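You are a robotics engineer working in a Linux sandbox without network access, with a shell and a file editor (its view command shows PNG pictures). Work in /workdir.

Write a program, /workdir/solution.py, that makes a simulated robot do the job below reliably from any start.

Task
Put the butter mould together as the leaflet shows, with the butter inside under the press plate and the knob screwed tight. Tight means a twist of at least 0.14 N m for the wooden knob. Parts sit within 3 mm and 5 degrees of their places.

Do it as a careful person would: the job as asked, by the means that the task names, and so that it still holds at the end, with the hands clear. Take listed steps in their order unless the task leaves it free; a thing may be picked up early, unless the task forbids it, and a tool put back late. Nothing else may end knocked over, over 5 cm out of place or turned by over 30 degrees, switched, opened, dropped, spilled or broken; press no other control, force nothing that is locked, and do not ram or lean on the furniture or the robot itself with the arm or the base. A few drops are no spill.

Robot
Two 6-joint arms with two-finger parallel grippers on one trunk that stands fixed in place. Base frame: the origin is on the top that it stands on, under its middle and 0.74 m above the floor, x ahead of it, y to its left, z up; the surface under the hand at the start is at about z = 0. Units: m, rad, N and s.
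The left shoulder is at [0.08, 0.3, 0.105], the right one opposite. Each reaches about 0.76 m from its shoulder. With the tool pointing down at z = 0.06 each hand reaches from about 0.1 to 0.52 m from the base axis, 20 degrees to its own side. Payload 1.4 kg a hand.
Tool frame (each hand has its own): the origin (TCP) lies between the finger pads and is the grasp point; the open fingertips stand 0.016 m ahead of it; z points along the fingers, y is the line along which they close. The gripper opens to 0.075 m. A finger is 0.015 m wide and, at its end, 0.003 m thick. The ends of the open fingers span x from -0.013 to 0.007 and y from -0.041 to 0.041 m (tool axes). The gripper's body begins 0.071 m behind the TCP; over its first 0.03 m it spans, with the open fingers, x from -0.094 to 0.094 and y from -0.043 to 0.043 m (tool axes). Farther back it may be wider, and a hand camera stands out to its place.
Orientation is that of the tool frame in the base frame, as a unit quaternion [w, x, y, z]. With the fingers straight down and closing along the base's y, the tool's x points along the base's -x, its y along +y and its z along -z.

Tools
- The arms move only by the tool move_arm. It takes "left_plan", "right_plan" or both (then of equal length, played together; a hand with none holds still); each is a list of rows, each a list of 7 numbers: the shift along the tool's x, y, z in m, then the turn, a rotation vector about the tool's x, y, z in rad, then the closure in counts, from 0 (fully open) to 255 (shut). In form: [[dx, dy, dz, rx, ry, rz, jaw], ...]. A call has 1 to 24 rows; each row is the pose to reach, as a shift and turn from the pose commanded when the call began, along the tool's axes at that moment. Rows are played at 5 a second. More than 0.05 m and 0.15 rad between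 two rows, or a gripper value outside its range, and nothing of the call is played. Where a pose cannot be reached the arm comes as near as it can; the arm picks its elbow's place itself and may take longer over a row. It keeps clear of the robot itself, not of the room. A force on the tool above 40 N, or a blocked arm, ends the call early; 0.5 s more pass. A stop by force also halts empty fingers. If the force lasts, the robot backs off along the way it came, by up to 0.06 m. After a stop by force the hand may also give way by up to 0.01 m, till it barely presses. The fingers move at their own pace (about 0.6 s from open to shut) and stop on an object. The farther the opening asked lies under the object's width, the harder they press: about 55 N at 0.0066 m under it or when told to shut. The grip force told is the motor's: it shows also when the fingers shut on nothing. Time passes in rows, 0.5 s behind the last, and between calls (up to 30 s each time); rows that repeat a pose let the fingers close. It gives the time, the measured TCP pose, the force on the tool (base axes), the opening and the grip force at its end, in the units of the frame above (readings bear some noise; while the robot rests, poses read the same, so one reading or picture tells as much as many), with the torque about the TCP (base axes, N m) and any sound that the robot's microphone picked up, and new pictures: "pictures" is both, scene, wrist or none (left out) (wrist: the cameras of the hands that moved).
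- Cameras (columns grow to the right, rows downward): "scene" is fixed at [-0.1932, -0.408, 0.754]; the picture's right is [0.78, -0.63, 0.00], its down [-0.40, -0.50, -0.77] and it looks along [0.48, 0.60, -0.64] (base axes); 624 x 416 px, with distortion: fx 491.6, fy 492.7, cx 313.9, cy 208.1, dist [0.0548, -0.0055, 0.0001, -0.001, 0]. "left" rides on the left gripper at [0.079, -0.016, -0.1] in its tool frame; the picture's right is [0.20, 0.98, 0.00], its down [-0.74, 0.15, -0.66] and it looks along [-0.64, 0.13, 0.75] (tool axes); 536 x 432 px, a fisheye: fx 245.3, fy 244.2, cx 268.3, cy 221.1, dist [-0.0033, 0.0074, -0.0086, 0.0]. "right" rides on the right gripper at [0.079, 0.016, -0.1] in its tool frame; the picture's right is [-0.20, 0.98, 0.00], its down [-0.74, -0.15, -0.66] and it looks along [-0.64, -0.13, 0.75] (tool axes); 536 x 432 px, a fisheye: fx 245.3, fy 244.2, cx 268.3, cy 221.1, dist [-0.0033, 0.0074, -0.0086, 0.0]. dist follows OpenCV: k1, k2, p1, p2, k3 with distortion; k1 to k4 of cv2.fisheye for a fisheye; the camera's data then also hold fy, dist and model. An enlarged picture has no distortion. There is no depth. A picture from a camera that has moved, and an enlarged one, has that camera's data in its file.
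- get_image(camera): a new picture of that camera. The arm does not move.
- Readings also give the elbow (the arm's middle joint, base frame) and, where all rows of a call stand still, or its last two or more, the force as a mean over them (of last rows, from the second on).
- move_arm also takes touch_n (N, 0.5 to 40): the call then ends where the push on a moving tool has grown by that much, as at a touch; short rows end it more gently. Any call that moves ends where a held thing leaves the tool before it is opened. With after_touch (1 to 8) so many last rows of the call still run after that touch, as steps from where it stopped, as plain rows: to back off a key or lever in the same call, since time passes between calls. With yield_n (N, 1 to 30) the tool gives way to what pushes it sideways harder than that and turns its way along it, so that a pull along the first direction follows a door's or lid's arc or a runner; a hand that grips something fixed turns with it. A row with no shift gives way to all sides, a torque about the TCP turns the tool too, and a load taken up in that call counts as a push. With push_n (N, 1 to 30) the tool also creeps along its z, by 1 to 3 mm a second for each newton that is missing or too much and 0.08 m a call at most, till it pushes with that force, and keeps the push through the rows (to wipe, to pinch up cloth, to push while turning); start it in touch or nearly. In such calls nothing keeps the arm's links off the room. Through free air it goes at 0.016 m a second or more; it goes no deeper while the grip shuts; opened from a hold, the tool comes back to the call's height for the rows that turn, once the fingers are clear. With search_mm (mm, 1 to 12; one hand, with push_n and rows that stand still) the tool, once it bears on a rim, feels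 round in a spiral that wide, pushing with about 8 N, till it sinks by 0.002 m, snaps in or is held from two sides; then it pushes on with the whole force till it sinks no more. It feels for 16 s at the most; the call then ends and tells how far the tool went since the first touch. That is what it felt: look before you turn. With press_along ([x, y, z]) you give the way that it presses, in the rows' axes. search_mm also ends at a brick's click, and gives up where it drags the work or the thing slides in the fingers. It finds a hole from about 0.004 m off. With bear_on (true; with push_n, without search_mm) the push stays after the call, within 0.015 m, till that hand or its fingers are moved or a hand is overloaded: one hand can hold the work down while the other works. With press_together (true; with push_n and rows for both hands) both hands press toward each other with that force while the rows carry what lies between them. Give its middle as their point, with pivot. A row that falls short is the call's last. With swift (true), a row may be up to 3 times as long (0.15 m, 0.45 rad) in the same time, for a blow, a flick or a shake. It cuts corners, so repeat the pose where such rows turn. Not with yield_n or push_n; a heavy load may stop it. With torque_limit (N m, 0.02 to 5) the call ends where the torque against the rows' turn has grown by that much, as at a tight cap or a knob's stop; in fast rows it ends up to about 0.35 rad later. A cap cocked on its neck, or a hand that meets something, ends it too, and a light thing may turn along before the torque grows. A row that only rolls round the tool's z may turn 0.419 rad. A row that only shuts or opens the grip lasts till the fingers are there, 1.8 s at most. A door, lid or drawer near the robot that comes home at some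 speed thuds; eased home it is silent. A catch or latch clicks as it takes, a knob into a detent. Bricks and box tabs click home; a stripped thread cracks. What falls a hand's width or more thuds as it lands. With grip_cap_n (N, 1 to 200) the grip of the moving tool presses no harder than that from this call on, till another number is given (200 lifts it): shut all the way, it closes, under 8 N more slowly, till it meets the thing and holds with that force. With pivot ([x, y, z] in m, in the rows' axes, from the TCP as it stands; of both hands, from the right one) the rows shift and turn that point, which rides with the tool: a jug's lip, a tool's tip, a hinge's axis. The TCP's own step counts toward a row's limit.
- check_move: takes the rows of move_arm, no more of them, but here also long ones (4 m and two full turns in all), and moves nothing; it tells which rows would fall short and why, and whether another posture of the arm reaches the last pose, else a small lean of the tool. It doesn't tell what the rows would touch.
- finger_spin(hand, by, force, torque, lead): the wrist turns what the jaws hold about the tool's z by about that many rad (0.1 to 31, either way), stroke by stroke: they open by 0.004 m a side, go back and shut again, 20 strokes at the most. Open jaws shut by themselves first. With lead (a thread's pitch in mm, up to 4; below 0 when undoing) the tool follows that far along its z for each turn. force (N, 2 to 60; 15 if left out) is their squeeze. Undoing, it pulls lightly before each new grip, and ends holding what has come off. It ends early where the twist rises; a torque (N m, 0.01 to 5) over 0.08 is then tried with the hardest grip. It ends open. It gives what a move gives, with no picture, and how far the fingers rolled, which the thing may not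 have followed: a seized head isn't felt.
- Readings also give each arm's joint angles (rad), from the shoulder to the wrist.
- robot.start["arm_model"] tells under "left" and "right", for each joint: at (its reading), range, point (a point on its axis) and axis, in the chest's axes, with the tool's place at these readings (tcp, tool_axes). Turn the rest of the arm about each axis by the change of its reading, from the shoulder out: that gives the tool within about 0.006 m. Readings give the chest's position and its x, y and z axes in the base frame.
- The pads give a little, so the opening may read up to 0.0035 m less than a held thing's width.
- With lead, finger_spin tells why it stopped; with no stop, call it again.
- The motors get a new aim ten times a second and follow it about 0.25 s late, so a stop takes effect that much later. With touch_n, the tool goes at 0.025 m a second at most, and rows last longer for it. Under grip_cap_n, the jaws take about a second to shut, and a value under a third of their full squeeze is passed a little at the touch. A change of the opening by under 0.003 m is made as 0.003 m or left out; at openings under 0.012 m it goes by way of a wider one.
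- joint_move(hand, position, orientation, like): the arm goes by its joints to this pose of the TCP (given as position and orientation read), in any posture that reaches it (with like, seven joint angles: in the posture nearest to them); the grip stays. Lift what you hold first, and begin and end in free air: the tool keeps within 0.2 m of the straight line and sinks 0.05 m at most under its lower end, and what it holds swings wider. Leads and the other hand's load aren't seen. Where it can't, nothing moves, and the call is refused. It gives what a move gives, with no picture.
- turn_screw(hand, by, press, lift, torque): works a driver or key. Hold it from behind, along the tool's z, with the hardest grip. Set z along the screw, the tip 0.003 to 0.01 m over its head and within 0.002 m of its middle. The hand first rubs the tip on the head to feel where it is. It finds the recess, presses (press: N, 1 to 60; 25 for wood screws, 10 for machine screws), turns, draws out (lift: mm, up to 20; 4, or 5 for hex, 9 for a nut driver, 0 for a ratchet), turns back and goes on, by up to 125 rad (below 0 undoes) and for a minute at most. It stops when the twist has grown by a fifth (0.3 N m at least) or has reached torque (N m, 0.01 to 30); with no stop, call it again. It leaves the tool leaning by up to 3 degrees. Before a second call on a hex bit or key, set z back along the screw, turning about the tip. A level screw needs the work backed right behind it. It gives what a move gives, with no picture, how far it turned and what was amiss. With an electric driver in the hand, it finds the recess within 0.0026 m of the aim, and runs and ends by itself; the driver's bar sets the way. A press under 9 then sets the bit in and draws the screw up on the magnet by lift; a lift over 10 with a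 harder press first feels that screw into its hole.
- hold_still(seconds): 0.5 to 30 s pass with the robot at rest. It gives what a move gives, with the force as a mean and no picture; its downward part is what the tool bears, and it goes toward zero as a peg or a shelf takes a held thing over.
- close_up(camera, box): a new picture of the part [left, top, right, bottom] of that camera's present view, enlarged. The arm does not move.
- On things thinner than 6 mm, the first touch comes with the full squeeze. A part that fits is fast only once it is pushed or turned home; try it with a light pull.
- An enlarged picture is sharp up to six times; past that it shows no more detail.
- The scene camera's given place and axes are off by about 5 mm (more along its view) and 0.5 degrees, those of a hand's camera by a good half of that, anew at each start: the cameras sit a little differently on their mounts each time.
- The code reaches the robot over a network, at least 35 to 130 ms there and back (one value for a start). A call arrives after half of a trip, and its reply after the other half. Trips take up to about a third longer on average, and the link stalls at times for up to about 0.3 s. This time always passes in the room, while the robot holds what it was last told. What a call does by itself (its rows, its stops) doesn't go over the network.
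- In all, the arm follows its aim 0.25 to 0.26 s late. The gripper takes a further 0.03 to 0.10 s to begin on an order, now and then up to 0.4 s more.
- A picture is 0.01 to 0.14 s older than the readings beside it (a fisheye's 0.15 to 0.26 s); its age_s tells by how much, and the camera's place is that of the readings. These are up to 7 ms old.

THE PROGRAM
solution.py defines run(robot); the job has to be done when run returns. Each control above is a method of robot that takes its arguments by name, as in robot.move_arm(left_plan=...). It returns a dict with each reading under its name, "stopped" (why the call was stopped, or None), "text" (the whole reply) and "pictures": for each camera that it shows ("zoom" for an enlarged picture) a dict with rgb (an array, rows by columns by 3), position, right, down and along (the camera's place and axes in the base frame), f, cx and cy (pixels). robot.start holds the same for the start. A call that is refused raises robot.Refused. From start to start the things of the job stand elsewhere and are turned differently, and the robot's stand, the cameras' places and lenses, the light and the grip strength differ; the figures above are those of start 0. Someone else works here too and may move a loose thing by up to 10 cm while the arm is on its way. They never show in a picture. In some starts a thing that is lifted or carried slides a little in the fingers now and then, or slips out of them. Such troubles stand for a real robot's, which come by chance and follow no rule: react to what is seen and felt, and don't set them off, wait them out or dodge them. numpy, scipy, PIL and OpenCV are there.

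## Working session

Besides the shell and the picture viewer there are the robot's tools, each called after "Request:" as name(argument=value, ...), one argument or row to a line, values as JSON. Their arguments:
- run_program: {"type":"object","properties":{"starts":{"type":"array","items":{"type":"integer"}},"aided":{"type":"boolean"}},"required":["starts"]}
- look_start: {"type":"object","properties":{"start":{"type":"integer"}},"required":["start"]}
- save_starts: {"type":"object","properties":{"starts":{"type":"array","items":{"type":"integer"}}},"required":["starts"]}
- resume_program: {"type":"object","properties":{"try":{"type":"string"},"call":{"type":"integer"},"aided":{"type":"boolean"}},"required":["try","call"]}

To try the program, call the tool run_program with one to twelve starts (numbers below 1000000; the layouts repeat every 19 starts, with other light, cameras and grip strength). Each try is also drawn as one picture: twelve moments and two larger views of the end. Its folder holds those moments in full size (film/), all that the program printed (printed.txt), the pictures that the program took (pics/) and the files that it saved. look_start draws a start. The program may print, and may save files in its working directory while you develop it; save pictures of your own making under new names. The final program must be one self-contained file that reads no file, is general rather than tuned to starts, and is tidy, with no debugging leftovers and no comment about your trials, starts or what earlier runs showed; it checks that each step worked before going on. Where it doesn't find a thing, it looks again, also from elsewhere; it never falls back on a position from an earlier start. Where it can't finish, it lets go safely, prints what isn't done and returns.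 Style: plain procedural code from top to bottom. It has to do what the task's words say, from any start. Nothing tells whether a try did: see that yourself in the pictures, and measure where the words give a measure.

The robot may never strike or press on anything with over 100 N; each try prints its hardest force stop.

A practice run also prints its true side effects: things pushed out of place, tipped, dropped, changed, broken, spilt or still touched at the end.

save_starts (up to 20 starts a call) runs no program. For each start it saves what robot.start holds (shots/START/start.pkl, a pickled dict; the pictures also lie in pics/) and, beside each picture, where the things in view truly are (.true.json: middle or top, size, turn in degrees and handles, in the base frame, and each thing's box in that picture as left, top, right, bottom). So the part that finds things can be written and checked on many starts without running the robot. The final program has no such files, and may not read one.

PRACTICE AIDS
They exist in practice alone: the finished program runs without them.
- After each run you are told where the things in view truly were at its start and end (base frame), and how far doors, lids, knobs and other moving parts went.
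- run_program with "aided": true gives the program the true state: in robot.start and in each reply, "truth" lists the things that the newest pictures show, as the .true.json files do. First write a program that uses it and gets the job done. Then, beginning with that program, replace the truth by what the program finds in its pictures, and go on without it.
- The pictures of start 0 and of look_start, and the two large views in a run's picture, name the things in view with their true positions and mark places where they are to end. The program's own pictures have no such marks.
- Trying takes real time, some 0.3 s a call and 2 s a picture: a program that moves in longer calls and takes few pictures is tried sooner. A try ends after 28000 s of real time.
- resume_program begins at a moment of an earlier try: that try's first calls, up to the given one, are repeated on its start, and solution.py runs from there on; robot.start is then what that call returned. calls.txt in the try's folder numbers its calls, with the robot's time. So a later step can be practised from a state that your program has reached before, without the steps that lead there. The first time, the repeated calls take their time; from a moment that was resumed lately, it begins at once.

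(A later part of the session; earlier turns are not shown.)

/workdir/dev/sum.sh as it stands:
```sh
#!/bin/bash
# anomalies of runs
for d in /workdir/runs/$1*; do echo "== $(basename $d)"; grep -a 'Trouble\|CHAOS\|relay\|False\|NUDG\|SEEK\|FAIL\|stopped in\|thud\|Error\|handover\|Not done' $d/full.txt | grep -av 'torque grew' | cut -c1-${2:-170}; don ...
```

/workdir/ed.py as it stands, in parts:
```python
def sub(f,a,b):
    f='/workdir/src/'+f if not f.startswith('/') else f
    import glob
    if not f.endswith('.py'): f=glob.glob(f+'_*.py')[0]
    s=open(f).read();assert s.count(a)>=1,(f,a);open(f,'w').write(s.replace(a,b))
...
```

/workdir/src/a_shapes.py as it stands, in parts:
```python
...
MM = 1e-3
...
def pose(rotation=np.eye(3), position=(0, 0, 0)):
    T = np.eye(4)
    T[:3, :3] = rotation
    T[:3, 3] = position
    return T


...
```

```bash
cd /workdir && cat src/g_task.py
```

```text
# ---------------------------------------------------------------- picking up

def in_plane(T):
    """The share of a small step in the tool frame that a part can make between the fingers."""
    return from_step(to_step(T) * (1, 0, 1, 0, 1, 0))


def squeeze(world, arm, part, grasp):
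    """Shuts the fingers on a part, on the butter only as far as it takes to carry it; tells whether they hold it."""
    if part.kind != 'butter':
        set_fingers(world, arm, 0, grip_cap_n=200)
        print('  width', arm.width, arm.force)  #dbg
        return abs(arm.width - grasp.width + 0.001) < 0.0035
    for depth in (0.0028, 0.004, 0.0055):
        # The fingers close in steps of a millimetre, and press most evenly when aimed just short of a step.
        set_fingers(world, arm, arm.width - round(arm.width - grasp.width + depth, 3) + 0.32 * MM)
        print('  width', arm.width, arm.force)  #dbg
        if arm.force > 2.8:
            return True
        set_fingers(world, arm, grasp.opening)
    return False


def take(world, arm, part, grasp):
    """Brings the open fingers round a part by sight, and shuts them on it."""
    arm.opening = grasp.opening
    hover, goal = grasp.skew @ grasp.hover, grasp.skew @ grasp.pose
    settle(world, arm, way_to(arm, part.pose @ hover))
    for attempt in range(3):
        view = close_view(world, arm, part)
        if not attempt:
            check_ends(world, view, part.on if part.on and part.on is not world.mould else part)
        if part.on:
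            refit(world, view, part.on)
        if not refit(world, view, part):
            raise lose(part)
        if not part.checked and turned_otherwise(world, view, part):
            raise Trouble(f'the {part.kind} lies another way round')
        if np.linalg.norm((part.pose @ hover - hand_pose(arm))[:3, 3]) < 0.004:
            break
        settle(world, arm, part.pose @ hover, 0.008)
    way = sweep(part.pose @ grasp.skew, grasp)
    feel(world, arm, way)
    if refit(world, close_view(world, arm, part), part):
        _, aside, ahead = (inv(hand_pose(arm)) @ part.pose @ goal)[:3, 3]
        print('  short', mmdeg(inv(hand_pose(arm)) @ part.pose @ goal), end='')  #dbg
        if abs(aside) > 0.0015 or ahead > 0.002:
            feel(world, arm, part.pose @ goal)
        print('  then', mmdeg(inv(hand_pose(arm)) @ part.pose @ goal), 'skew %.1f' % np.linalg.norm(to_step(grasp.skew)[3:]))  #dbg
        grip = in_plane(inv(hand_pose(arm)) @ part.pose @ grasp.pose) @ inv(grasp.pose)
        if squeeze(world, arm, part, grasp):
            arm.holds, arm.grasp, arm.grip = part, grasp, grip
            part.on = part.floor = None
            return
        set_fingers(world, arm, grasp.opening)
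    feel(world, arm, way[::-1])
    raise lose(part)


def see_load(world, arm):
    """Measures how the part sits in the hand, where it may have slid; gives the view."""
    part = arm.holds
    view = look(world, arm)
    hand = hand_pose(arm)
    guess = hand @ in_plane(arm.grip @ arm.grasp.pose) @ inv(arm.grasp.pose)
    points = moved(guess, part.shape['point'])
    reach = moved(arm.grip, part.shape['point'])[:, 0]
    enlarge(world, view, points[reach > reach.max() - 0.02])
    enlarge(world, view, points[reach > 0], 220)
    across = abs(arm.grip[1, :3]) > 0.7
    doubt = spread(np.where(across, 0.5, 3), np.where(across, 3, 0.3))
    keep('load', view, part.kind, guess, standing(world, part))  #dbg
    slides = [np.zeros(6)] + [spread((x, 0, z), (0, tilt, 0)) for x, z, tilt in
                              ((8, 0, 0), (-8, 0, 0), (0, 8, 0), (0, 0, 8), (0, 0, -8))]
    fits = [fit(view, part.shape, hand @ from_step(slide) @ inv(hand) @ guess, doubt, standing(world, part)) for slide in slides]
    found = fits[np.argmax([found['match'] + weakest(found) + 0.1 * (k == 0) for k, found in enumerate(fits)])]
    print('  load %.2f' % found['match'], '' if found is fits[0] else 'SLID(%.2f)' % fits[0]['match'], mmdeg(inv(hand) @ found['pose'] @ arm.grasp.pose), end='')  #dbg
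    relocate(world, part, found['pose'])
    return view


def unclench(world, arm):
    """Opens fingers that a broken-off step has left shut on something that is not to be carried."""
    if not arm.holds and arm.force > 1.2:
        set_fingers(world, arm, min(OPEN, arm.width + 0.01))


def let_go(world, arm, room=0.014):
    """Opens the fingers by this much and draws them off the part."""
    arm.holds = None
    set_fingers(world, arm, min(OPEN, arm.width + room))
    away = (hand_pose(arm) @ inv(arm.grasp.pose))[:3, :3] @ (arm.grasp.hover - arm.grasp.pose)[:3, 3]
    feel(world, arm, [lifted(arm, shift(*share * away) @ hand_pose(arm), 0) for share in np.linspace(0.15, 1.1, 7)])


def hand_over(world, plan):
    """Holds the part out, and lets the other hand take it from the top."""
    giver, part = plan.arm, plan.arm.holds
    follow(world, giver, way_to(giver, plan.meeting @ inv(giver.grip)))
    see_load(world, giver)
    settle(world, giver, plan.meeting @ inv(giver.grip), 0.008)
    take(world, partner(world, giver), part, plan.second)
    let_go(world, giver, 0.02)
    rest(world, giver)


# ---------------------------------------------------------------- putting down

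def see_work(world, arm, place):
    """Measures the held part and the mould in one view; gives the part's pose against its place."""
    view = see_load(world, arm)
    if not refit(world, view, world.mould):
        raise lose(world.mould)
    off = inv(world.mould.pose @ place) @ arm.holds.pose
    print(' off', mmdeg(off), true_height(world, arm.holds, place))  #dbg
    keep('work', view, arm.holds.kind, world.mould.shape, world.mould.pose, place, arm.holds.pose, world.robot.truth)  #dbg
    snap(view, [(arm.holds.shape, arm.holds.pose), (world.mould.shape, world.mould.pose)], 'work_' + arm.holds.kind)  #dbg
    return off


def line_up(world, arm, place, start):
    """Brings the held part to the start of its way in, by sight."""
    corners = arm.holds.shape['corners']
    for _ in range(3):
        goal = within_reach(world, arm, place, start)[0]
        settle(world, arm, world.mould.pose @ place @ goal @ inv(arm.grip), 0.005)
        if abs(moved(see_work(world, arm, place), corners) - moved(goal, corners)).max() < 0.004:
            return


def ease(world, arm, place, poses):
    """Takes the held part through poses against its place."""
    feel(world, arm, world.mould.pose @ place @ within_reach(world, arm, place, poses) @ inv(arm.grip))


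def proud(part, off):
    """How high (mm) the highest corner of a part stands over its place."""
    corners = part.shape['corners']
    return (moved(off, corners) - corners)[:, 2].max() / MM


def sinking(top, bottom):
    """The poses, row by row, of a part that is lowered in its guides with a slight shake."""
    rows = np.arange(1, 19)
    heights = np.interp(rows, (0, 15), (top, bottom))
    return flat(0.7 * MM * np.sin(rows * np.pi / 2), MM * np.sin(rows * np.pi / 3), heights, 0)


def centre(world, arm, place):
    """Nudges the held part, which no guides hold to its place, till it is seen to hang right over it."""
    for _ in range(14):
        miss = moved(see_work(world, arm, place), arm.holds.shape['middle']) * (1, 1, 0)
        print('  miss', miss * 1e3)  #dbg
        if np.linalg.norm(miss) < 0.7 * MM:
            return
        nudge = world.mould.pose[:3, :3] @ np.clip(-0.7 * miss, -MM, MM)
        play(world, arm, np.array([shift(*nudge) @ arm.aim] * 2))


def insert(world, arm, place):
    """Feels the held part into its place, and lets go of it."""
    part = arm.holds
    _, found_way, bottom, _ = HEIGHTS[part.kind]
    way = entry(part, arm.grasp.pose)
    over = within_reach(world, arm, place, shift(z=0.005) @ way[0])[0]
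    settle(world, arm, way_to(arm, lifted(arm, world.mould.pose @ place @ over @ inv(arm.grip), sag(arm))))
    see_work(world, arm, place)
    for aside in (0, 0, 1, -1, 1.5, -1.5):
        line_up(world, arm, place, way[0])
        ease(world, arm, place, shift(y=aside * MM) @ way)
        off = see_work(world, arm, place)
        print('TRIAL', part.kind, proud(part, off) < found_way, '%.1f' % proud(part, off), mmdeg(off), true_height(world, part, place))  #dbg
        if proud(part, off) < found_way:
            if way[-1, 2, 3] > (bottom + 1) * MM:
                ease(world, arm, place, sinking(way[-1, 2, 3], bottom * MM))
            if part.kind == 'butter':
                centre(world, arm, place)
            let_go(world, arm, 0.006 if part.kind == 'clamp' else 0.01)
            part.pose, part.on = shift(z=0.008 * (part.kind == 'knob')) @ world.mould.pose @ place, world.mould
            return
        follow(world, arm, lifted(arm, hand_pose(arm), max(way[0, 2, 3] + 0.002 - off[2, 3], 0)), 0.005)
    raise Trouble(f'the {part.kind} does not go into its place')


def set_down(world, arm):
    """Stands the held part on a free spot, or lays it there if it is not held for that."""
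    part, grasp = arm.holds, arm.grasp
    rest(world, partner(world, arm))
    held_side_up = max(QUARTER_TURNS, key=lambda R: R[2] @ (grasp.hover - grasp.pose)[:, 3])
    for lying in (np.eye(4), levelled(part, held_side_up, 0)):
        spots, onward = free_spots(world, part, lying)
        index = cheapest(effort(world, spots, [grasp])[HANDS.index(arm.hand), 0] + onward,
                         lambda k: has_room(world, part, spots[k], grasp, grasp.opening))
        if index:
            spot = spots[index]
            follow(world, arm, way_to(arm, shift(z=0.02 + sag(arm)) @ spot @ inv(arm.grip)))
            see_load(world, arm)
            settle(world, arm, shift(z=0.012) @ spot @ inv(arm.grip), 0.005)
            feel(world, arm, straight(shift(z=0.012), shift(z=-0.004), 9) @ spot @ inv(arm.grip))
            let_go(world, arm)
            part.pose, part.floor, part.checked = righted(part, levelled(part, spot, 0)), 0.0, False
            print('\nSET DOWN', part.kind, spot[:3, 3] * 1e3, true_near(world, part, spot))  #dbg
            return
    raise Trouble(f'there is no room to set the {part.kind} down')


def lower_till_touch(world, arm):
    """Lowers the held part till it bears on what lies under it."""
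    height = moved(arm.holds.pose, arm.holds.shape['corners'])[:, 2].min()
    way = straight(hand_pose(arm), shift(z=-height) @ hand_pose(arm), 20)
    play(world, arm, paced(arm, readings_at(arm, way), 0.005), touch_n=10)


def bring(world, part):
    """Takes a part to one of its places, or else into the hand that is to stand it up elsewhere."""
    plan = plan_move(world, part, [0]) or plan_move(world, part, [0.2, -0.2]) or plan_move(world, part, [0.4, -0.4])
    if not plan:
        part.lost = True
        raise Trouble(f'neither hand can get at the {part.kind}')
    arm = plan.arm
    print('pick', part.kind, arm.hand, 'pitch %.1f' % np.arccos(-.9999 * (part.pose @ plan.grasp.pose)[2, 2]), 'width', plan.grasp.width, 'handover' if plan.second else 'relay' if plan.place is None else '')  #dbg
    rest(world, partner(world, arm))
    take(world, arm, part, plan.grasp)
    follow(world, arm, lifted(arm, hand_pose(arm), 0.02), 0.005)
    if plan.second:
        hand_over(world, plan)
    if plan.place is not None:
        insert(world, arm, plan.place)


def inspect(world, arm, part, place):
    """Measures a part that lies at its place; gives its pose against that place."""
    view = close_view(world, arm, part)
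    enlarge(world, view, part.pose[:3, 3], 250)
    part.on, part.floor = world.mould, None
    if not refit(world, view, world.mould):
        raise lose(world.mould)
    loose = part.kind in ('side', 'knob')
    doubt = spread((2, 1.5, 3), (1, 2, 0.7)) if loose else spread((0.1, 1, 3), (0.3, 0.3, 0.7))
    guess = part.pose if loose else shift(z=(part.pose - world.mould.pose @ place)[2, 3]) @ world.mould.pose @ place
    found = fit(view, part.shape, guess, doubt, standing(world, part))
    off = inv(world.mould.pose @ place) @ found['pose']
    print('\nINSPECT', part.kind, '%.2f' % found['match'], found['count'], '%.1f' % proud(part, off), mmdeg(off), true_height(world, part, place))  #dbg
    keep('insp', view, part.kind, world.mould.shape, world.mould.pose, place, part.pose, world.robot.truth)  #dbg
    snap(view, [(part.shape, found['pose']), (world.mould.shape, world.mould.pose)], 'insp_' + part.kind)  #dbg
    if found['match'] < SEEN:
        raise lose(part)
    part.pose = found['pose']
    if part.kind == 'side' and turned_otherwise(world, view, part):
        raise Trouble('the side stands the wrong way round')
    return off


# ---------------------------------------------------------------- screwing the knob on

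PITCH = 0.00125
TWIST = 0.3  # N m: well over what counts as tight, and well under what turns the mould on the table
STEP = 0.13


def longest_stroke(world, knob):
    """The arm, and the hand's poses against the knob, that turn it clockwise by the most at a time."""
    best = (0, None, None)
    grasps = [grasp for grasp in usual_grasps(knob) if grasp.pose[1, 1] > 0.999]
    for arm, grasp in itertools.product(world.arms, grasps):
        poses = turn(2, -np.arange(0, 4 * np.pi, STEP)) @ grasp.pose
        room = slack(arm, flat(*knob.pose[:2, 3], world.mould.pose[2, 3] + 0.102, 0) @ poses)
        for fine, rows in itertools.groupby(range(len(poses)), (room > 0.05).item):
            rows = list(rows)[:25]
            worth = fine * len(rows) * (1 - 0.5 * np.arccos(-grasp.pose[2, 2]))
            if worth > best[0]:
                best = (worth, arm, poses[rows])
    if best[0] < 4:
        raise Trouble('neither hand can turn the knob')
    return best[1:]


def screw(world, knob, place):
    """Turns the knob down its stud, stroke by stroke, till it is tight; false if it doesn't catch the thread."""
    arm, stroke = longest_stroke(world, knob)
    print('stroke', arm.hand, len(stroke), np.arccos(-stroke[0, 2, 2]))  #dbg
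    rest(world, partner(world, arm))
    arm.opening = 0.05
    at, stops = len(stroke) // 2, 0
    settle(world, arm, way_to(arm, lifted(arm, flat(*knob.pose[:3, 3], 0) @ stroke[at], 0.04)))
    height = inspect(world, arm, knob, place)[2, 3]
    seat = flat(*knob.pose[:2, 3], (world.mould.pose @ place)[2, 3], 0)
    follow(world, arm, shift(z=height) @ seat @ stroke[at], 0.008)
    for strokes_left in reversed(range(round(110 / (STEP * len(stroke))))):
        poses = shift(z=height) @ seat @ stroke
        follow(world, arm, poses[at::-1])
        set_fingers(world, arm, 0, grip_cap_n=35)
        if abs(arm.width - 0.031) > 0.005:
            set_fingers(world, arm, 0.05)
            break
        if stops:
            poses = np.vstack([between(arm, a, b, 0.045) for a, b in zip(poses[:6], poses[1:])])
        reply = play(world, arm, forward(arm, readings_at(arm, shift(z=-0.002) @ poses[1:])), torque_limit=TWIST)
        at = np.argmin(abs(joints_at(arm, seat @ stroke)[:, 5] - arm.joints[5]))
        set_fingers(world, arm, 0.05)
        height = max(0, height - at * STEP / (2 * np.pi) * PITCH)
        stops = stops + 1 if 'torque' in (reply['stopped'] or '') else 0
        print('  turned', at, stops, '%.1f' % (height / MM), reply[arm.hand + '_ft_torque'])  #dbg
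        if stops == 2:
            break
    follow(world, arm, [lifted(arm, hand_pose(arm), rise) for rise in (0.015, 0.03, 0.04)], 0.006)
    knob.pose = shift(z=height) @ seat
    height = proud(knob, inspect(world, arm, knob, place))
    if not strokes_left and not stops and height > 6.5:
        return False
    if stops < 2 or height > 4:
        raise Trouble('the knob is not tight')
    return True


# ---------------------------------------------------------------- the job

def accept(world, part):
    """If a part lies at one of its places, checks it from near, and makes it a piece of the mould if it is home."""
    places, corners = turns_of(world, part.kind), part.shape['corners']
    gaps = np.linalg.norm(moved(world.mould.pose @ places, corners) - moved(part.pose, corners), axis=-1).max(1)
    if gaps.min() > 0.015 or part.kind == 'clamp' and not part.on:
        return False
    place = places[gaps.argmin()]
    arm = min(world.arms, key=lambda arm: np.linalg.norm((hand_pose(arm) - part.pose)[:3, 3]))
    if np.linalg.norm((hand_pose(arm) - part.pose)[:2, 3]) > 0.03 or not part.on:
        grasps = usual_grasps(part)
        costs = effort(world, world.mould.pose @ place, [SimpleNamespace(pose=g.pose, hover=g.pose) for g in grasps])
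        a, g, _ = np.unravel_index(costs.argmin(), costs.shape)
        arm = world.arms[a]
        rest(world, partner(world, arm))
        follow(world, arm, way_to(arm, lifted(arm, part.pose @ grasps[g].pose, CARRY + 0.01, hand_points(arm.width))))
    off = inspect(world, arm, part, place)
    if proud(part, off) > HEIGHTS[part.kind][3] or np.hypot(*off[:2, 3]) > 0.012:
        return False
    if part.kind == 'knob' and not screw(world, part, place):
        return False
    seated = place @ shift(*off[:2, 3]) if part.kind in ('butter', 'plate') else place
    if part.kind == 'plate':
        world.places['knob'] = [shift(*seated[:2, 3]) @ PLACES['knob'][0]]
    world.things = [thing for thing in world.things if thing is not part]
    world.places[part.kind] = [T for T in world.places[part.kind] if np.linalg.norm((T - place)[:3, 3]) > 0.01]
    world.mould.shape = combined([(world.mould.shape, np.eye(4)), (part.shape, seated)])
    return True


def next_step(world, kind):
    """Does the next thing that it takes to get a part of this kind into the mould."""
    part = next(thing for thing in world.things if thing.kind == kind)
    holders = [arm for arm in world.arms if arm.holds]
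    for arm in world.arms:
        unclench(world, arm)
    if world.mould.lost:
        seek(world, world.mould)
    elif holders:
        set_down(world, holders[0])
    elif part.lost:
        seek(world, part)
    elif not accept(world, part):
        bring(world, part)


def went_well(step, world, *arguments):
    """Carries out a step; tells whether it went through."""
    try:
        step(world, *arguments)
    except (Trouble, world.robot.Refused, np.linalg.LinAlgError) as trouble:
        print(f'Trouble: {trouble}.')
        world.troubles += 1
        checkpoint(world, 'trouble%d' % world.robot.n, quiet=True) if hasattr(world.robot, 'n') else 0  #dbg
        return False
    return True


def assemble(world):
    """Puts the parts in, in the leaflet's order; gives up on a part after too many tries."""
    for kind in PLACES:
        for left in range(len(world.places[kind]), 0, -1):
            world.troubles = 0
            checkpoint(world, kind + str(left), quiet=True)  #dbg
            for step in itertools.count():
                if len(world.places[kind]) < left:
                    break
                if world.troubles > LIMIT[0]: raise Trouble('limit')  #dbg
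                if world.troubles > 10 or step > 30:
                    raise Trouble(f'the {kind} could not be put in')
                went_well(next_step, world, kind)


def stand_down(world):
    """Leaves both hands empty and out of the way."""
    for arm in world.arms:
        for step in (set_down, set_down, lower_till_touch, let_go):
            if arm.holds:
                went_well(step, world, arm)
        went_well(unclench, world, arm)
        went_well(rest, world, arm)


def make_world(robot):
    return SimpleNamespace(robot=robot, arms=[make_arm(robot.start, hand) for hand in HANDS], things=[],
                           places=dict(PLACES), troubles=0)


def run(robot):
    robot = Counted(robot)  #dbg
    world = make_world(robot)
    if went_well(survey, world) or went_well(survey, world):
        take_stock(world)
        went_well(assemble, world)
    stand_down(world)
    undone = [f'{kind} ({len(places)})' for kind, places in world.places.items() if places]
    print('Not done: ' + ', '.join(undone) if undone else 'The mould is together and the knob is tight.')
```

```bash
cd /workdir && cat src/c_arm.py src/e_move.py
```

```text
# ---------------------------------------------------------------- arms
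# An arm's joints truly stand at their readings plus fixed offsets, plus what shifts the tool by a
# fixed step, and its camera sits a little off its given mount.  Hand poses are true poses, not readings.

JOINTS = [0, 1, 3, 4, 5, 6]
AXES = (2, 1, 1, 1, 0, 2)
SQUARE = np.array([0, 0, 1, 1, 1, 0]) * np.pi / 2
DOWN = turn(1, np.pi)
OPEN = 0.075


def read_pose(reply, hand):
    w, x, y, z = reply[hand + '_orientation']
    return pose(Rotation.from_quat([x, y, z, w]).as_matrix(), reply[hand + '_position'])


def make_arm(start, hand):
    """An arm's geometry at the joint angles SQUARE, where the tool points down, and its state."""
    model = start['arm_model'][hand]
    axes, points, at, limits = (np.array(model[key])[JOINTS] for key in ('axis', 'point', 'at', 'range'))
    points += start['chest position']
    T = np.eye(4)
    for k in range(6):
        swing = about(points[k], from_step(np.r_[0, 0, 0, unit(axes[k]) * (SQUARE[k] - at[k])]))
        axes[k], points[k] = T[:3, :3] @ axes[k], moved(T, points[k])
        T = T @ swing
    points[:, 1] = points[0, 1]
    points[4:] = points[5, 0], points[0, 1], points[4, 2]
    tool = read_pose(start, hand)
    given_mount = inv(tool) @ camera_pose(start['pictures'][hand])
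    return SimpleNamespace(hand=hand, side=np.sign(points[0, 1]), points=points, limits=limits, tool=T @ tool,
                           signs=np.sign(axes[range(6), AXES]), given_mount=given_mount, mount=given_mount,
                           offsets=np.zeros(6), shift=np.zeros(3), joints=at, width=start[hand + '_width'],
                           force=0.0, aim=tool, opening=OPEN, holds=None, grip=None, barred=np.empty((0, 6)))


def forward(arm, joints):
    """Tool pose(s) at joint angles."""
    T = np.eye(4)
    for k in range(6):
        T = T @ about(arm.points[k], turn(AXES[k], arm.signs[k] * (joints[..., k] - SQUARE[k])))
    return T @ arm.tool


def backward(arm, T):
    """Joint angles for tool pose(s), elbow up; NaN where out of reach."""
    M = T @ inv(arm.tool)
    wrist = M[..., :3, :3] @ arm.points[5] + M[..., :3, 3] - arm.points[0]
    swing = np.arctan2(wrist[..., 1], wrist[..., 0])
    R = turn(2, -swing) @ M
    pitch = np.arctan2(R[..., 0, 2], R[..., 2, 2])
    tip, roll = np.arcsin(-np.clip(R[..., 1, 2], -1, 1)), np.arctan2(R[..., 1, 0], R[..., 1, 1])
    foot, upper, fore, link = np.diff(arm.points[:5, 2] + 1j * arm.points[:5, 0])
    span = wrist[..., 2] + 1j * np.hypot(wrist[..., 0], wrist[..., 1]) - foot - link * np.exp(1j * pitch)
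    cosine = (abs(span) ** 2 - abs(upper) ** 2 - abs(fore) ** 2) / (2 * abs(upper * fore))
    elbow = np.arccos(np.where(abs(cosine) < 1, cosine, np.nan)) - np.angle(fore / upper)
    shoulder = np.angle(span * np.conj(upper + fore * np.exp(1j * elbow)))
    return np.stack([swing, shoulder, elbow, pitch - shoulder - elbow, tip, roll], -1) * arm.signs + SQUARE


def true_joints(arm, joints):
    """The angles at which the joints stand at their readings."""
    nudged = backward(arm, shift(*arm.shift / 100) @ forward(arm, joints))
    return joints + arm.offsets + 100 * (nudged - joints)


def hand_at(arm, joints):
    """True hand pose(s) at joint readings."""
    return forward(arm, true_joints(arm, joints))


def joints_at(arm, T, rounds=8):
    """Joint readings at true hand pose(s)."""
    joints = rough = backward(arm, shift(*-arm.shift) @ T) - arm.offsets
    for _ in range(rounds):
        joints = np.clip(joints + np.nan_to_num(backward(arm, T) - true_joints(arm, joints)), rough - 0.05, rough + 0.05)
    return joints


def hand_pose(arm):
    return hand_at(arm, arm.joints)


def slack(arm, T):
    """How far (rad) the joints stay from their limits, a straight elbow and barred postures, at hand pose(s)."""
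    joints = np.array([backward(arm, T), joints_at(arm, T, 0)])
    room = np.minimum(joints - arm.limits[:, 0], arm.limits[:, 1] - joints).min(-1)
    apart = abs(joints[..., None, :] - arm.barred).max(-1).min(-1, initial=1) - 0.08
    return np.nan_to_num(np.min([room, joints[..., 2] - 0.55, apart], (0, 1)), nan=-1.0)


def crowding(arm, T):
    """How far the shoulder lies within two balls round the hand, where the robot may refuse to go."""
    centres, radii = np.array([(0.082, 0, -0.096), (-0.031, 0, -0.053)]), (0.12, 0.16)
    return (radii - np.linalg.norm(moved(T, centres) - arm.points[0], axis=-1)).max(-1, initial=0)


# ---------------------------------------------------------------- moving and looking

FRICTION = 0.22 * DEG  # by about this much a moving joint trails its command


def note(world, reply):
    """Takes over the readings of a reply, and notices a part that has slipped out."""
    for arm in world.arms:
        arm.joints = backward(arm, read_pose(reply, arm.hand))
        arm.width, arm.force = reply[arm.hand + '_width'], reply[arm.hand + '_finger_force']
    for arm in world.arms:
        part = arm.holds
        if part:
            part.pose = hand_pose(arm) @ arm.grip
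        if part and (arm.width < arm.grasp.width - 0.008 or arm.force < 1.2):
            arm.holds, arm.opening, part.lost = None, OPEN, True
            raise Trouble(f'the {part.kind} slipped out of the fingers')


def play(world, arm, aims, **options):
    """Plays rows of tool poses, as the readings have them; arm.aim keeps the one that was last commanded."""
    jaw = round(255 * (1 - arm.opening / OPEN))
    for _ in range(len(aims) // 24 + 4):
        chunk = aims[:24]
        rows = [[*map(float, to_step(T)), jaw] for T in inv(arm.aim) @ chunk]
        reply = world.robot.move_arm(**{arm.hand + '_plan': rows}, **options)
        stopped = reply['stopped'] or ''
        shortfall = np.linalg.norm((read_pose(reply, arm.hand) - chunk[-1])[:3, 3])
        if 'out of reach' in reply['text']: print('REACH %.1f' % (shortfall / MM), [l for l in reply['text'].splitlines() if 'out of reach' in l])  #dbg
        if not stopped and 'meet the robot' in reply['text'] and shortfall > 0.006:
            arm.barred, stopped = np.vstack([arm.barred, backward(arm, chunk[-1])]), 'the arm would meet the robot'
        arm.aim = read_pose(reply, arm.hand) if stopped else chunk[-1]
        note(world, reply)
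        if 'left the tool' in stopped:
            # Soft butter that gives between the fingers passes for lost; note has checked that it is there.
            aims = aims[np.linalg.norm(chunk - arm.aim, axis=(1, 2)).argmin():]
        elif stopped and 'torque_limit' not in options:
            break
        elif stopped or len(aims) <= 24:
            return reply
        else:
            aims = aims[24:]
    raise Trouble('a move was stopped: ' + stopped)


def readings_at(arm, poses):
    """The joint readings at hand poses."""
    joints = joints_at(arm, np.reshape(poses, (-1, 4, 4)))
    allowed = np.clip(joints, *arm.limits.T)
    if not (abs(joints - allowed) < 0.08).all():
        raise Trouble('the way is out of reach')
    return allowed


def paced(arm, joints, stride):
    """Rows that follow a path of joint readings, at most stride and 0.14 rad apart."""
    rows, aims = [arm.aim], forward(arm, joints)
    while len(aims):
        ahead = np.array([to_step(T) for T in inv(rows[-1]) @ aims])
        sizes = np.maximum(np.linalg.norm(ahead[:, :3], axis=1) / stride, np.linalg.norm(ahead[:, 3:], axis=1) / 0.14)
        within = np.argmax(np.r_[sizes, 2] > 1)
        rows.append(aims[within - 1] if within else rows[-1] @ from_step(ahead[0] / np.ceil(sizes[0])))
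        aims = aims[within:]
    return np.array(rows[1:] + rows[-1:])


def follow(world, arm, poses, stride=0.035):
    """Moves the hand to a pose in free air, or along a path."""
    play(world, arm, paced(arm, readings_at(arm, poses), stride))


def settle(world, arm, poses, stride=0.035):
    """As follow, but a fading shake frees the joints of their friction, so that the sag that is left can be taken out."""
    joints = readings_at(arm, poses)
    shake = np.outer(np.linspace(0.8, 0, 11) * (-1) ** np.arange(11) * DEG, (1, 1, -1, 1, 1, 1))
    reply = play(world, arm, np.vstack([paced(arm, joints, stride), forward(arm, joints[-1] + shake)]))
    arm.aim = read_pose(reply, arm.hand)


def feel(world, arm, poses):
    """Plays hand poses that lie close together, one a row, with each joint's command ahead by its friction."""
    joints = readings_at(arm, poses)
    lead = FRICTION * np.tanh(np.diff(joints, axis=0, prepend=[arm.joints]) / (0.1 * DEG))
    play(world, arm, np.vstack([paced(arm, joints[:1] + lead[:1], 0.01)[:-1], forward(arm, joints + lead)]))


def set_fingers(world, arm, opening, **options):
    arm.opening = opening
    return play(world, arm, np.array([arm.aim] * 2), **options)


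def sag(arm):
    """By about how much the arm gives under its load."""
    return 0.024 if arm.holds and arm.holds.kind == 'butter' else 0.0


def way_to(arm, T):
    """Poses that bring the hand, with its load, to T by way of the carrying height."""
    points = hand_points(max(arm.width, arm.opening))
    if arm.holds:
        points = np.vstack([points, moved(arm.grip, arm.holds.shape['corners'])])
    return route(arm, hand_pose(arm), T, points, CARRY + sag(arm))


def rest(world, arm):
    """Takes an arm out of the way."""
    T = station(arm, *REST)
    if np.linalg.norm((hand_pose(arm) - T)[:3, 3]) > 0.03:
        follow(world, arm, way_to(arm, T))


def partner(world, arm):
    return next(other for other in world.arms if other is not arm)


def look(world, arm):
    """A view from the hand's camera."""
    picture = world.robot.get_image(camera=arm.hand)['pictures'][arm.hand]
    arm.joints = backward(arm, camera_pose(picture) @ inv(arm.given_mount))
    other = partner(world, arm)
    return posed({'pictures': [picture], 'arm': arm, 'joints': arm.joints,
                  'screens': [(hand_shape(arm.width), None), (whole_hand(other.width), hand_pose(other))]})


def posed(view):
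    """Sets a view's camera and hand where the arm's present calibration puts them."""
    hand = hand_at(view['arm'], view['joints'])
    view['camera'] = hand @ view['arm'].mount
    view['screens'][0] = view['screens'][0][0], hand
    return view


def enlarge(world, view, points, least=130):
    """Adds to the view an enlarged picture of what lies round some points."""
    whole = view['pictures'][0]
    pixels = project(whole, moved(inv(view['camera']), np.reshape(points, (-1, 3))))
    pixels = pixels[in_picture(whole, pixels)]
    if len(pixels):
        middle = (pixels.min(0) + pixels.max(0)) / 2
        half = np.clip(np.ptp(pixels, axis=0).max() + 12, least, 300) / 2
        corner = np.clip(middle - half, 0, np.array(whole['rgb'].shape[1::-1]) - 2 * half)
        box = [int(v) for v in (*corner, *(corner + 2 * half))]
        view['pictures'].append(world.robot.close_up(camera=view['arm'].hand, box=box)['pictures']['zoom'])


def close_view(world, arm, thing):
    view = look(world, arm)
    enlarge(world, view, moved(thing.pose, thing.shape['point']))
    return view
```

```bash
cd /workdir && for s in 68 69 70 71 72 74 75 76 77 79; do echo "=== $s"; awk '/^pick butter/{p=1} /^pick plate/{p=0} p' runs/077_start$s/full.txt | cut -c1-220 | grep -a 'pick\|miss\|INSPECT\|TRIAL' | head -40; done
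```

```text
=== 68
pick butter left pitch 0.1 width 0.05 
TRIAL butter True 52.4 [-0.5 -1.6 52.3 -0.2 -0.   0.3] []
  miss [-0.9 -0.4  0. ]
  miss [-1.  -0.5  0. ]
  miss [-0.7  0.3  0. ]
  miss [-0.6  0.4  0. ]
  miss [-0.6  0.4  0. ]
  miss [ 1.  -0.1  0. ]
  miss [ 1.  -0.3  0. ]
  miss [ 1.  -0.2  0. ]
  miss [0.7 0.3 0. ]
  miss [-0.5  0.2  0. ]
INSPECT butter 0.48 213 4.8 [ 0.2  0.6  4.5 -0.3  0.2  0.5] []
=== 69
pick butter left pitch 0.5 width 0.05 
TRIAL butter True 54.6 [-1.2 -0.3 54.5 -0.1 -0.1  0.3] []
  miss [-2.6 -0.1  0. ]
  miss [-2.6 -0.1  0. ]
  miss [-2.5  0.4  0. ]
  miss [-2.1  0.3  0. ]
  miss [-1.7  0.3  0. ]
  miss [-0.7  0.4  0. ]
  miss [-0.5  0.5  0. ]
INSPECT butter 0.54 148 1.3 [ 0.  -0.2  1.2  0.1  0.   0.8] []
=== 70
pick butter right pitch 0.1 width 0.05 
TRIAL butter True 51.2 [ 1.4  0.8 50.6  0.3 -0.5 -0.2] []
  miss [0.7 0.9 0. ]
  miss [0.7 1.  0. ]
  miss [0.7 1.  0. ]
  miss [0.6 1.  0. ]
  miss [0.5 0.9 0. ]
  miss [0.4 0.9 0. ]
  miss [-0.3  0.2  0. ]
INSPECT butter 0.55 212 3.0 [-0.1 -0.2  2.3 -0.1 -0.7  0.4] []
=== 71
pick butter right pitch 0.2 width 0.05 
TRIAL butter True 51.4 [ 1.7  0.9 51.  -0.2 -0.4  0.2] []
  miss [ 1.7 -0.1  0. ]
  miss [1.7 0.  0. ]
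  miss [1.9 0.3 0. ]
  miss [1.9 0.3 0. ]
  miss [-0.5  0.6  0. ]
  miss [-0.9 -0.5  0. ]
  miss [-1.  -0.5  0. ]
  miss [-0.8  0.3  0. ]
  miss [-0.8  0.3  0. ]
  miss [-0.7  0.4  0. ]
  miss [-0.7  0.4  0. ]
  miss [-0.6  0.4  0. ]
  miss [-0.6  0.4  0. ]
  miss [-0.5  0.3  0. ]
INSPECT butter 0.39 210 4.2 [ 0.3  0.7  2.9 -0.1  1.3  0.3] []
=== 72
pick butter left pitch 0.4 width 0.05 
TRIAL butter True 50.6 [-1.1 -1.2 50.4 -0.2  0.1  0.4] []
  miss [-0.8 -0.4  0. ]
  miss [-0.9  0.1  0. ]
  miss [-0.9  0.2  0. ]
  miss [-0.9  0.2  0. ]
  miss [-0.6  0.2  0. ]
INSPECT butter 0.57 189 1.9 [-0.  -0.4  1.5  0.  -0.4 -0.1] []
=== 74
pick butter right pitch 0.2 width 0.05 
TRIAL butter True 50.9 [-0.4 -1.9 50.2 -0.5  0.5 -0.1] []
  miss [-0.5 -2.6  0. ]
  miss [-1.  -1.9  0. ]
  miss [ 0.5 -0.1  0. ]
INSPECT butter 0.55 210 7.6 [-0.1  0.6  7.1 -0.1 -0.4  0.1] []
=== 75
pick butter left pitch 0.3 width 0.05 
TRIAL butter True 51.7 [-0.7 -0.8 51.4 -0.1  0.3  0.1] []
  miss [-1.8  0.2  0. ]
  miss [-1.9  0.2  0. ]
  miss [-3.3  0.5  0. ]
  miss [-3.5  0.7  0. ]
  miss [-3.6  1.3  0. ]
  miss [-3.7  1.8  0. ]
  miss [-3.7  2.4  0. ]
  miss [-3.7  3.7  0. ]
  miss [-4.   4.3  0. ]
  miss [-3.7  4.2  0. ]
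  miss [-3.7  4.2  0. ]
  miss [-4.1  4.3  0. ]
  miss [-3.7  4.3  0. ]
  miss [-3.6  5.   0. ]
INSPECT butter 0.69 208 5.1 [ 0.1  2.8  4.1 -0.8 -0.7 -0. ] []
=== 76
pick butter left pitch 0.2 width 0.05 
TRIAL butter True 52.3 [ 0.   0.2 51.9 -0.1  0.3  0.1] []
  miss [-0.7  0.1  0. ]
  miss [-2.   0.6  0. ]
  miss [-2.5  0.8  0. ]
  miss [-3.6  1.6  0. ]
  miss [-3.8  2.4  0. ]
  miss [-3.8  2.4  0. ]
  miss [-4.   3.3  0. ]
  miss [-4.   3.9  0. ]
  miss [-3.9  4.3  0. ]
  miss [-4.   4.4  0. ]
  miss [-4.  4.  0.]
  miss [-3.8  5.3  0. ]
  miss [-4.2  5.3  0. ]
  miss [-3.8  5.4  0. ]
INSPECT butter 0.59 209 6.4 [ 0.   3.   5.5 -0.6 -0.7  0.2] []
=== 77
pick butter right pitch 0.3 width 0.05 
TRIAL butter True 52.5 [ 1.1 -0.  52.4 -0.1 -0.1  0. ] []
  miss [1.1 0.  0. ]
  miss [ 1.1 -0.   0. ]
  miss [0.6 0.7 0. ]
  miss [0.5 0.6 0. ]
  miss [0.2 0.4 0. ]
INSPECT butter 0.60 199 1.8 [-0.1 -0.4  1.7 -0.  -0.1  0.1] []
=== 79
pick butter left pitch 0.2 width 0.05 
TRIAL butter True 53.9 [-1.1  1.8 52.6 -0.1  1.3  0.1] []
  miss [-0.9  1.1  0. ]
  miss [-0.9  1.1  0. ]
  miss [-0.9  1.   0. ]
  miss [-0.8  0.9  0. ]
  miss [-0.4 -0.4  0. ]
INSPECT butter 0.45 204 2.2 [-0.  -0.7  2.1  0.1  0.1 -0.2] []
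```

```bash
cd /workdir && grep -n "def turns_of" -A12 src/*.py && grep -n "^PLACES" -B2 -A14 src/*.py && grep -n "^HEIGHTS" -B6 -A6 src/*.py && dev/sum.sh 077 | head -120
```

```text
src/d_plan.py:54:def turns_of(world, kind):
src/d_plan.py-55-    """The poses, in the base's frame, in which a part fills one of the places that are left."""
src/d_plan.py-56-    angles = np.arange(0, 2 * np.pi, {'side': 2, 'knob': 0.125}.get(kind, 1) * np.pi)
src/d_plan.py-57-    return (np.array(world.places[kind])[:, None] @ turn(2, angles)).reshape(-1, 4, 4)
src/d_plan.py-58-
src/d_plan.py-59-
src/d_plan.py-60-def righted(thing, T):
src/d_plan.py-61-    """Of the poses in which a thing looks the same as at T, the most upright one."""
src/d_plan.py-62-    if thing.kind == 'knob':
src/d_plan.py-63-        return T @ turn(2, np.arctan2(T[2, 1], T[2, 0]))
src/d_plan.py-64-    corners = thing.shape['corners']
src/d_plan.py-65-    same = [S for S in about(thing.shape['middle'], QUARTER_TURNS)
src/d_plan.py-66-            if np.linalg.norm(moved(S, corners)[:, None] - corners, axis=-1).min(1).max() < MM]
src/d_plan.py-4-
src/d_plan.py-5-# Where the parts belong, in the base's frame and in the leaflet's order.
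src/d_plan.py:6:PLACES = {
src/d_plan.py-7-    'side': [flat(0, -0.035, 0.012, 0), flat(0, 0.035, 0.012, np.pi)],
src/d_plan.py-8-    'end': [flat(x, 0, 0.022, np.pi / 2) for x in (-0.066, 0.066)],
src/d_plan.py-9-    'clamp': [flat(x, 0, 0.052, np.pi / 2) for x in (-0.0854, 0.0854)],
src/d_plan.py-10-    'butter': [shift(z=0.022)],
src/d_plan.py-11-    'plate': [shift(z=0.072)],
src/d_plan.py-12-    'knob': [shift(z=0.092)],
src/d_plan.py-13-}
src/d_plan.py-14-
src/d_plan.py-15-# How a part is held to be put in (mm): the width between the fingers, the height of their
src/d_plan.py-16-# tips over its foot, and how far they rise to be well clear of it.
src/d_plan.py-17-GRIPS = {'side': (14, 42, 40), 'end': (12, 35, 37), 'clamp': (14, 27, 25), 'butter': (50, 31, 32),
src/d_plan.py-18-         'plate': (54, 8, 37), 'knob': (32, 10, 40)}
src/d_plan.py-19-
src/d_plan.py-20-# The blocks by which a part that has fallen over can be taken.
src/d_plan.py-44-              (3, 0, 0, 0, 0, 0, 0)),
src/d_plan.py-45-    'knob': ((0, 0, 16, 0, 0, 0, 0), (12, 0, 9.5, 0, 1, 1, 1), (12, 0, 7, 0, 2.5, 2.5, 2.5), (3, 0, 4, 0, 0, 0, 0)),
src/d_plan.py-46-}
src/d_plan.py-47-
src/d_plan.py-48-# In mm over its place: a part meets its guides at the first height, and has found its way in once it lies lower
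src/d_plan.py-49-# than the second.  It is then lowered to the third and let go, and has to be seen lower than the fourth.
src/d_plan.py:50:HEIGHTS = {'side': (10, 4, -5, 3.5), 'end': (60, 55.5, -5, 3.5), 'clamp': (27, 3.2, -4, 3.2), 'butter': (60, 58, 34, 10),
src/d_plan.py-51-           'plate': (10, 6, 0, 5.5), 'knob': (12, 10.2, 4, 15)}
src/d_plan.py-52-
src/d_plan.py-53-
src/d_plan.py-54-def turns_of(world, kind):
src/d_plan.py-55-    """The poses, in the base's frame, in which a part fills one of the places that are left."""
src/d_plan.py-56-    angles = np.arange(0, 2 * np.pi, {'side': 2, 'knob': 0.125}.get(kind, 1) * np.pi)
== 077_start68
== 077_start69
   [call 45 move_arm: stopped in row 7 (left hand): the held thing left the tool; the commanded pose is now the measured one | []]
Trouble: the side slipped out of the fingers.
SEEK side 3 0.29 (0.44) [296.8 188.6  41.7] [0.1 0.1 1. ] None
SEEK side 3 0.36 (0.46) [296.  186.3  33.4] [-0.  -0.1  1. ] None
SEEK side 16 0.65 (0.68) [307.8 346.5  28.9] [-0.  -0.9  0.5] None
SEEK side 3 0.72 (0.78) [307.5 346.6  28.2] [-0.  -0.9  0.5] None
pick side right pitch 1.1 width 0.014 relay
TRIAL side False 5.8 [-2.2  0.8  4.8 -0.   0.6 -0.4] []
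TRIAL side False 5.3 [-2.1  0.6  3.9  0.1  0.8 -0.2] []
TRIAL side False 5.0 [-2.1  0.6  3.6  0.   0.8 -0.2] []
TRIAL side False 5.1 [-2.   0.6  3.5  0.3  0.9 -0.3] []
TRIAL side False 6.1 [-1.5  0.8  5.3 -0.3 -0.4 -0.4] []
   [call 227 move_arm: stopped in row 4 (left hand): the held thing left the tool; the commanded pose is now the measured one | []]
Trouble: the side slipped out of the fingers.
SEEK side 3 0.63 (0.66) [229.2 406.   30.3] [-0.  1.  0.] None
SEEK side 3 0.60 (0.63) [229.4 405.9  31.4] [ 0.  1. -0.] None
pick side left pitch 0.0 width 0.07 handover
   [call 291 move_arm: stopped in row 7 (left hand): the held thing left the tool; the commanded pose is now the measured one | []]
Trouble: the side slipped out of the fingers.
SEEK side 3 0.69 (0.68) [194.    3.2   8.6] [-0.  1.  0.] None
SEEK side 3 0.61 (0.61) [193.3   3.6   9.8] [ 0.  1. -0.] None
pick side left pitch 0.0 width 0.07 handover
pick plate right pitch 0.0 width 0.054 relay
   [call 603 move_arm: stopped in row 4 (left hand): the held thing left the tool; the commanded pose is now the measured one | []]
Trouble: the plate slipped out of the fingers.
SEEK plate 3 0.75 (0.72) [200.8 -81.6   1.1] [-0.  0.  1.] None
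SEEK plate 3 0.77 (0.77) [200.7 -81.2   1.2] [0. 0. 1.] None
Trouble: the knob is not where it was.
SEEK knob 3 0.51 (0.49) [312.9 -59.9  12.3] [-1.  -0.2  0.1] None
SEEK knob 3 0.64 (0.64) [311.6 -60.   14.2] [1.  0.1 0.2] None
== 077_start70
== 077_start71
== 077_start72
TRIAL clamp False 6.4 [ 1.4 -2.6  6.   0.9 -0.4 -0.3] []
pick plate right pitch 0.0 width 0.054 relay
== 077_start73
TRIAL side False 11.0 [ 2.5 -3.5  9.9 -1.6  0.5 -0. ] []
== 077_start74
== 077_start75
   [call 44 move_arm: stopped in row 4 (left hand): the held thing left the tool; the commanded pose is now the measured one | []]
Trouble: the side slipped out of the fingers.
SEEK side 3 0.76 (0.77) [290.4 449.5  39.4] [-0.   0.9 -0.4] None
SEEK side 3 0.74 (0.77) [290.4 449.7  39.8] [-0.   0.9 -0.4] None
pick side left pitch 0.7 width 0.07 handover
== 077_start76
TRIAL side False 10.2 [ 3.1 -0.8  4.4 -0.6 -3.3 -0.1] []
TRIAL side False 6.9 [ 2.3 -0.8  2.   0.3 -2.8 -0.4] []
TRIAL side False 4.2 [ 1.6 -0.7  2.6 -0.3 -0.9 -0.3] []
pick side left pitch 0.0 width 0.014 relay
Trouble: a move was stopped: the arm would meet the robot.
Trouble: a move was stopped: the arm would meet the robot.
Trouble: a move was stopped: the arm would meet the robot.
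Trouble: a move was stopped: the arm would meet the robot.
Trouble: the clamp is not where it was.
SEEK clamp 3 0.44 (0.46) [164.7 267.3   7.4] [ 0.  1. -0.] None
SEEK clamp 3 0.49 (0.53) [166.2 267.2   7.2] [0. 1. 0.] None
pick clamp left pitch 0.2 width 0.015 handover
pick clamp right pitch 0.4 width 0.014 relay
pick plate right pitch 0.0 width 0.054 relay
== 077_start77
TRIAL side False 5.9 [ 0.3 -0.1  4.9 -1.2  0.5 -0.3] []
TRIAL side False 4.5 [ 0.5 -0.   4.2 -0.9  0.2 -0.2] []
TRIAL side False 5.4 [ 0.4  0.1  4.7 -1.   0.4 -0.2] []
TRIAL side False 5.0 [ 0.5  0.6  4.4 -0.6  0.3 -0.3] []
TRIAL side False 4.7 [ 1.   0.5  4.  -0.9 -0.4 -0. ] []
TRIAL side False 4.6 [ 0.5  0.3  4.1 -0.3  0.3 -0.2] []
Trouble: the side does not go into its place.
== 077_start78
== 077_start79
pick side left pitch 0.1 width 0.014 relay
```

```bash
cd /workdir && cat ed.py && PYTHONPATH=. python3 - <<'E'
from ed import *
sub('g', "nudge = world.mould.pose[:3, :3] @ np.clip(-0.7 * miss, -MM, MM)", "nudge = (world.mould.pose @ place)[:3, :3] @ np.clip(-0.7 * miss, -MM, MM)")
E
grep -n "nudge =" src/g_task.py; cat dev/x_stats.py; cat build.py; cat dev/lint.py; cat src/z_debug.py
```

```text
def sub(f,a,b):
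    f='/workdir/src/'+f if not f.startswith('/') else f
    import glob
    if not f.endswith('.py'): f=glob.glob(f+'_*.py')[0]
    s=open(f).read();assert s.count(a)>=1,(f,a);open(f,'w').write(s.replace(a,b))
def between(f,a,b,new):
    import glob
    f=glob.glob('/workdir/src/'+f+'_*.py')[0];s=open(f).read();i=s.index(a);j=s.index(b,i) if b else len(s);open(f,'w').write(s[:i]+new+s[j:])
158:        nudge = (world.mould.pose @ place)[:3, :3] @ np.clip(-0.7 * miss, -MM, MM)
real_run=run
@logged
def run(robot):
    KEEP[0]=True;LIMIT[0]=5
    real_run(robot)
    print(open('full.txt').read().splitlines()[-1],file=sys.__stdout__)
import sys,glob,re
final='--final' in sys.argv
extra=[a for a in sys.argv[1:] if a.endswith('.py')]
src=''.join(open(f).read() for f in sorted(glob.glob('/workdir/src/[a-y]_*.py')))
if final:
    src=''.join(l for l in src.splitlines(True) if not l.rstrip().endswith('#dbg'))
else:
    src+=open('/workdir/src/z_debug.py').read()
for f in extra: src+='\n\n'+open(f).read()
open('/workdir/dev/sol.py' if '--lib' in sys.argv else '/workdir/solution.py','w').write(src)
import ast,sys,collections,builtins
src=open(sys.argv[1]).read();t=ast.parse(src)
top=collections.Counter()
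for n in t.body:
    if isinstance(n,(ast.FunctionDef,ast.ClassDef)): top[n.name]+=1
    elif isinstance(n,(ast.Import,ast.ImportFrom)):
        for a in n.names: top[(a.asname or a.name)]+=1
    else:
        for m in ast.walk(n):
            if isinstance(m,ast.Name) and isinstance(m.ctx,ast.Store): top[m.id]+=1
print('dups',[k for k,v in top.items() if v>1])
funcs={n.name for n in t.body if isinstance(n,ast.FunctionDef)}
used=collections.Counter(m.id for m in ast.walk(t) if isinstance(m,ast.Name) and isinstance(m.ctx,ast.Load))
print('unused',[k for k in top if not used[k]])
for n in t.body:
    if isinstance(n,ast.FunctionDef):
        loc={m.id for m in ast.walk(n) if isinstance(m,ast.Name) and isinstance(m.ctx,ast.Store)}|{m.arg for m in ast.walk(n) if isinstance(m,ast.arg)}|{m.name for m in ast.walk(n) if isinstance(m,(ast.FunctionDef,ast.ExceptHandler)) and m is not n}
        if loc&funcs: print('shadow',n.name,loc&funcs)
        ld={m.id for m in ast.walk(n) if isinstance(m,ast.Name) and isinstance(m.ctx,ast.Load)}
        un=[k for k in ld if k not in loc and k not in top and not hasattr(builtins,k)]
        if un: print('undefined',n.name,un)
        un=[k for k in loc if k and k not in ld and k!='_']
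        if un: print('unused local',n.name,un)
print('long',[i+1 for i,l in enumerate(src.splitlines()) if len(l)>130][:40])


def overlay(view, items, k=0, scale=1.0):
    pic=view['pictures'][k];im=cv2.resize(pic['rgb'],None,fx=scale,fy=scale,interpolation=cv2.INTER_CUBIC)
    for n,(shape,T) in enumerate(items):
        eye=moved(inv(T),view['camera'][:3,3])-shape['point'];f1=(eye*shape['face1']).sum(1)>0;f2=(eye*shape['face2']).sum(1)>0
        ok=np.where(shape['smooth'],f1!=f2,f1|f2);ok[1::2]&=shape['smooth'][1::2]
        X=moved(T,shape['point']+1e-4*(shape['face1']+shape['face2']))[ok];X=moved(T,shape['point'])[ok][unhidden(view,X,items)]
        X=moved(inv(view['camera']),X);X=X[X[:,2]>.01]
        for u,v in (project(pic,X)+.5)*scale-.5:
            if abs(u)<5000 and abs(v)<5000: cv2.circle(im,(int(u*16),int(v*16)),9,[(0,255,0),(0,255,255),(255,0,255)][n%3],-1,cv2.LINE_AA,4)
    return im


np.set_printoptions(suppress=True,linewidth=200,precision=1)
SHOT=[0]
def snap(view,items,name):
    SHOT[0]+=1
    ims=[cv2.copyMakeBorder(overlay(view,items,k),0,536-p['rgb'].shape[0],0,0,0) for k,p in enumerate(view['pictures'])]
    cv2.imwrite('v%03d_%s.jpg'%(SHOT[0],name),np.hstack(ims)[...,::-1],[1,92])
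def mmdeg(T): return to_step(T)/spread(1,1)
import pickle,sys,time,copy
KEEP=[False]
def bare(view):
    return dict(view,pictures=[{k:v for k,v in p.items() if k not in('tints','light','materials')} for p in view['pictures']])
def keep(name,view,*rest):
    if KEEP[0]: pickle.dump((bare(view),*rest),open('k%03d_%s.pkl'%(SHOT[0]+1,name),'wb'))
class Counted:
    def __init__(s,robot,n=0): s.r=robot;s.n=n;s.truth={};s.alltruth=[];s.last=robot.start
    def __getattr__(s,k):
        f=getattr(s.r,k)
        if not callable(f) or isinstance(f,type): return f
        def g(*a,**kw):
            s.n+=1;r=f(*a,**kw);s.last=r
            if r.get('truth'): s.truth=r['truth'];s.alltruth=(s.alltruth+[r['truth']])[-16:]
            if r.get('stopped') or 'heard' in r['text'].lower() or 'sound' in r['text'].lower(): print('   [call %d %s: %s | %s]'%(s.n,k,r.get('stopped'),[l for l in r['text'].splitlines() if 'heard' in l.lower() or 'sound' in l.lower()]))
            return r
        return g
def checkpoint(world,name,*more,quiet=False):
    r=world.robot;world.robot=None
    for a in world.arms: a.lens={k:v for k,v in a.lens.items() if k not in('tints','light','materials')}
    pickle.dump((r.n,world,*more),open(name+'.pkl','wb'));world.robot=r
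    print('CHECKPOINT',name,r.n,file=sys.stdout if quiet else sys.__stdout__)
def restore(robot,path):
    n,world,*more=pickle.load(open('/workdir/runs/'+path+'.pkl','rb'));world.robot=Counted(robot,n)
    for a in world.arms: a.barred=getattr(a,'barred',np.empty((0,6)))
    return (world,*more)
def true_height(world,part,place):
    P=world.mould.pose@place;z=place[2,3]
    return [('true %.0f'%((t['foot_top_z'][0]-z)*1e3),t.get('tilt')) for t in world.robot.truth if part.kind in t['name'] and 'holder' not in t['name'] and 'dish' not in t['name'] and np.linalg.norm(t['centre'][:2]-P[:2,3])<.025]
def logged(f):
    def run(robot):
        out=sys.stdout;sys.stdout=open('full.txt','w',buffering=1)
        try: f(robot)
        finally: sys.stdout.close();sys.stdout=out
    return run
LIMIT=[4]
def true_near(world,thing,T):
    c=moved(T,thing.shape['middle']);k={'base':'mould base'}.get(thing.kind,thing.kind)
    L=[t for t in world.robot.truth if k in t['name'] and 'holder' not in t['name'] and 'dish' not in t['name']]
    if not L: return None
    t=min(L,key=lambda t:np.linalg.norm(t['centre']-c));return 'err',(c-t['centre'])*1e3,'tilt',t.get('tilt'),'vs %.0f'%np.degrees(np.arccos(np.clip(T[2,2],-1,1)))
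def keep_seek(world,views,thing,area,T):
    SHOT[0]+=1
    ims=[overlay(v,[(thing.shape,T)]) for v in views[:4]];ims+=[cv2.resize(overlay(views[1],[(thing.shape,T)],-1),(536,432))]*(len(ims)<4)
    cv2.imwrite('v%03d_seek_%s.jpg'%(SHOT[0],thing.kind),np.vstack([np.hstack(ims[:2]),np.hstack(ims[2:])])[...,::-1],[1,92])
    r=world.robot;world.robot=None
    pickle.dump((world,[bare(v) for v in views],thing,area,T,getattr(r,'alltruth',None)),open('k%03d_seek.pkl'%SHOT[0],'wb'));world.robot=r
def begin(robot):
    world=make_world(robot);survey(world);take_stock(world);return world
ALL=[]
```

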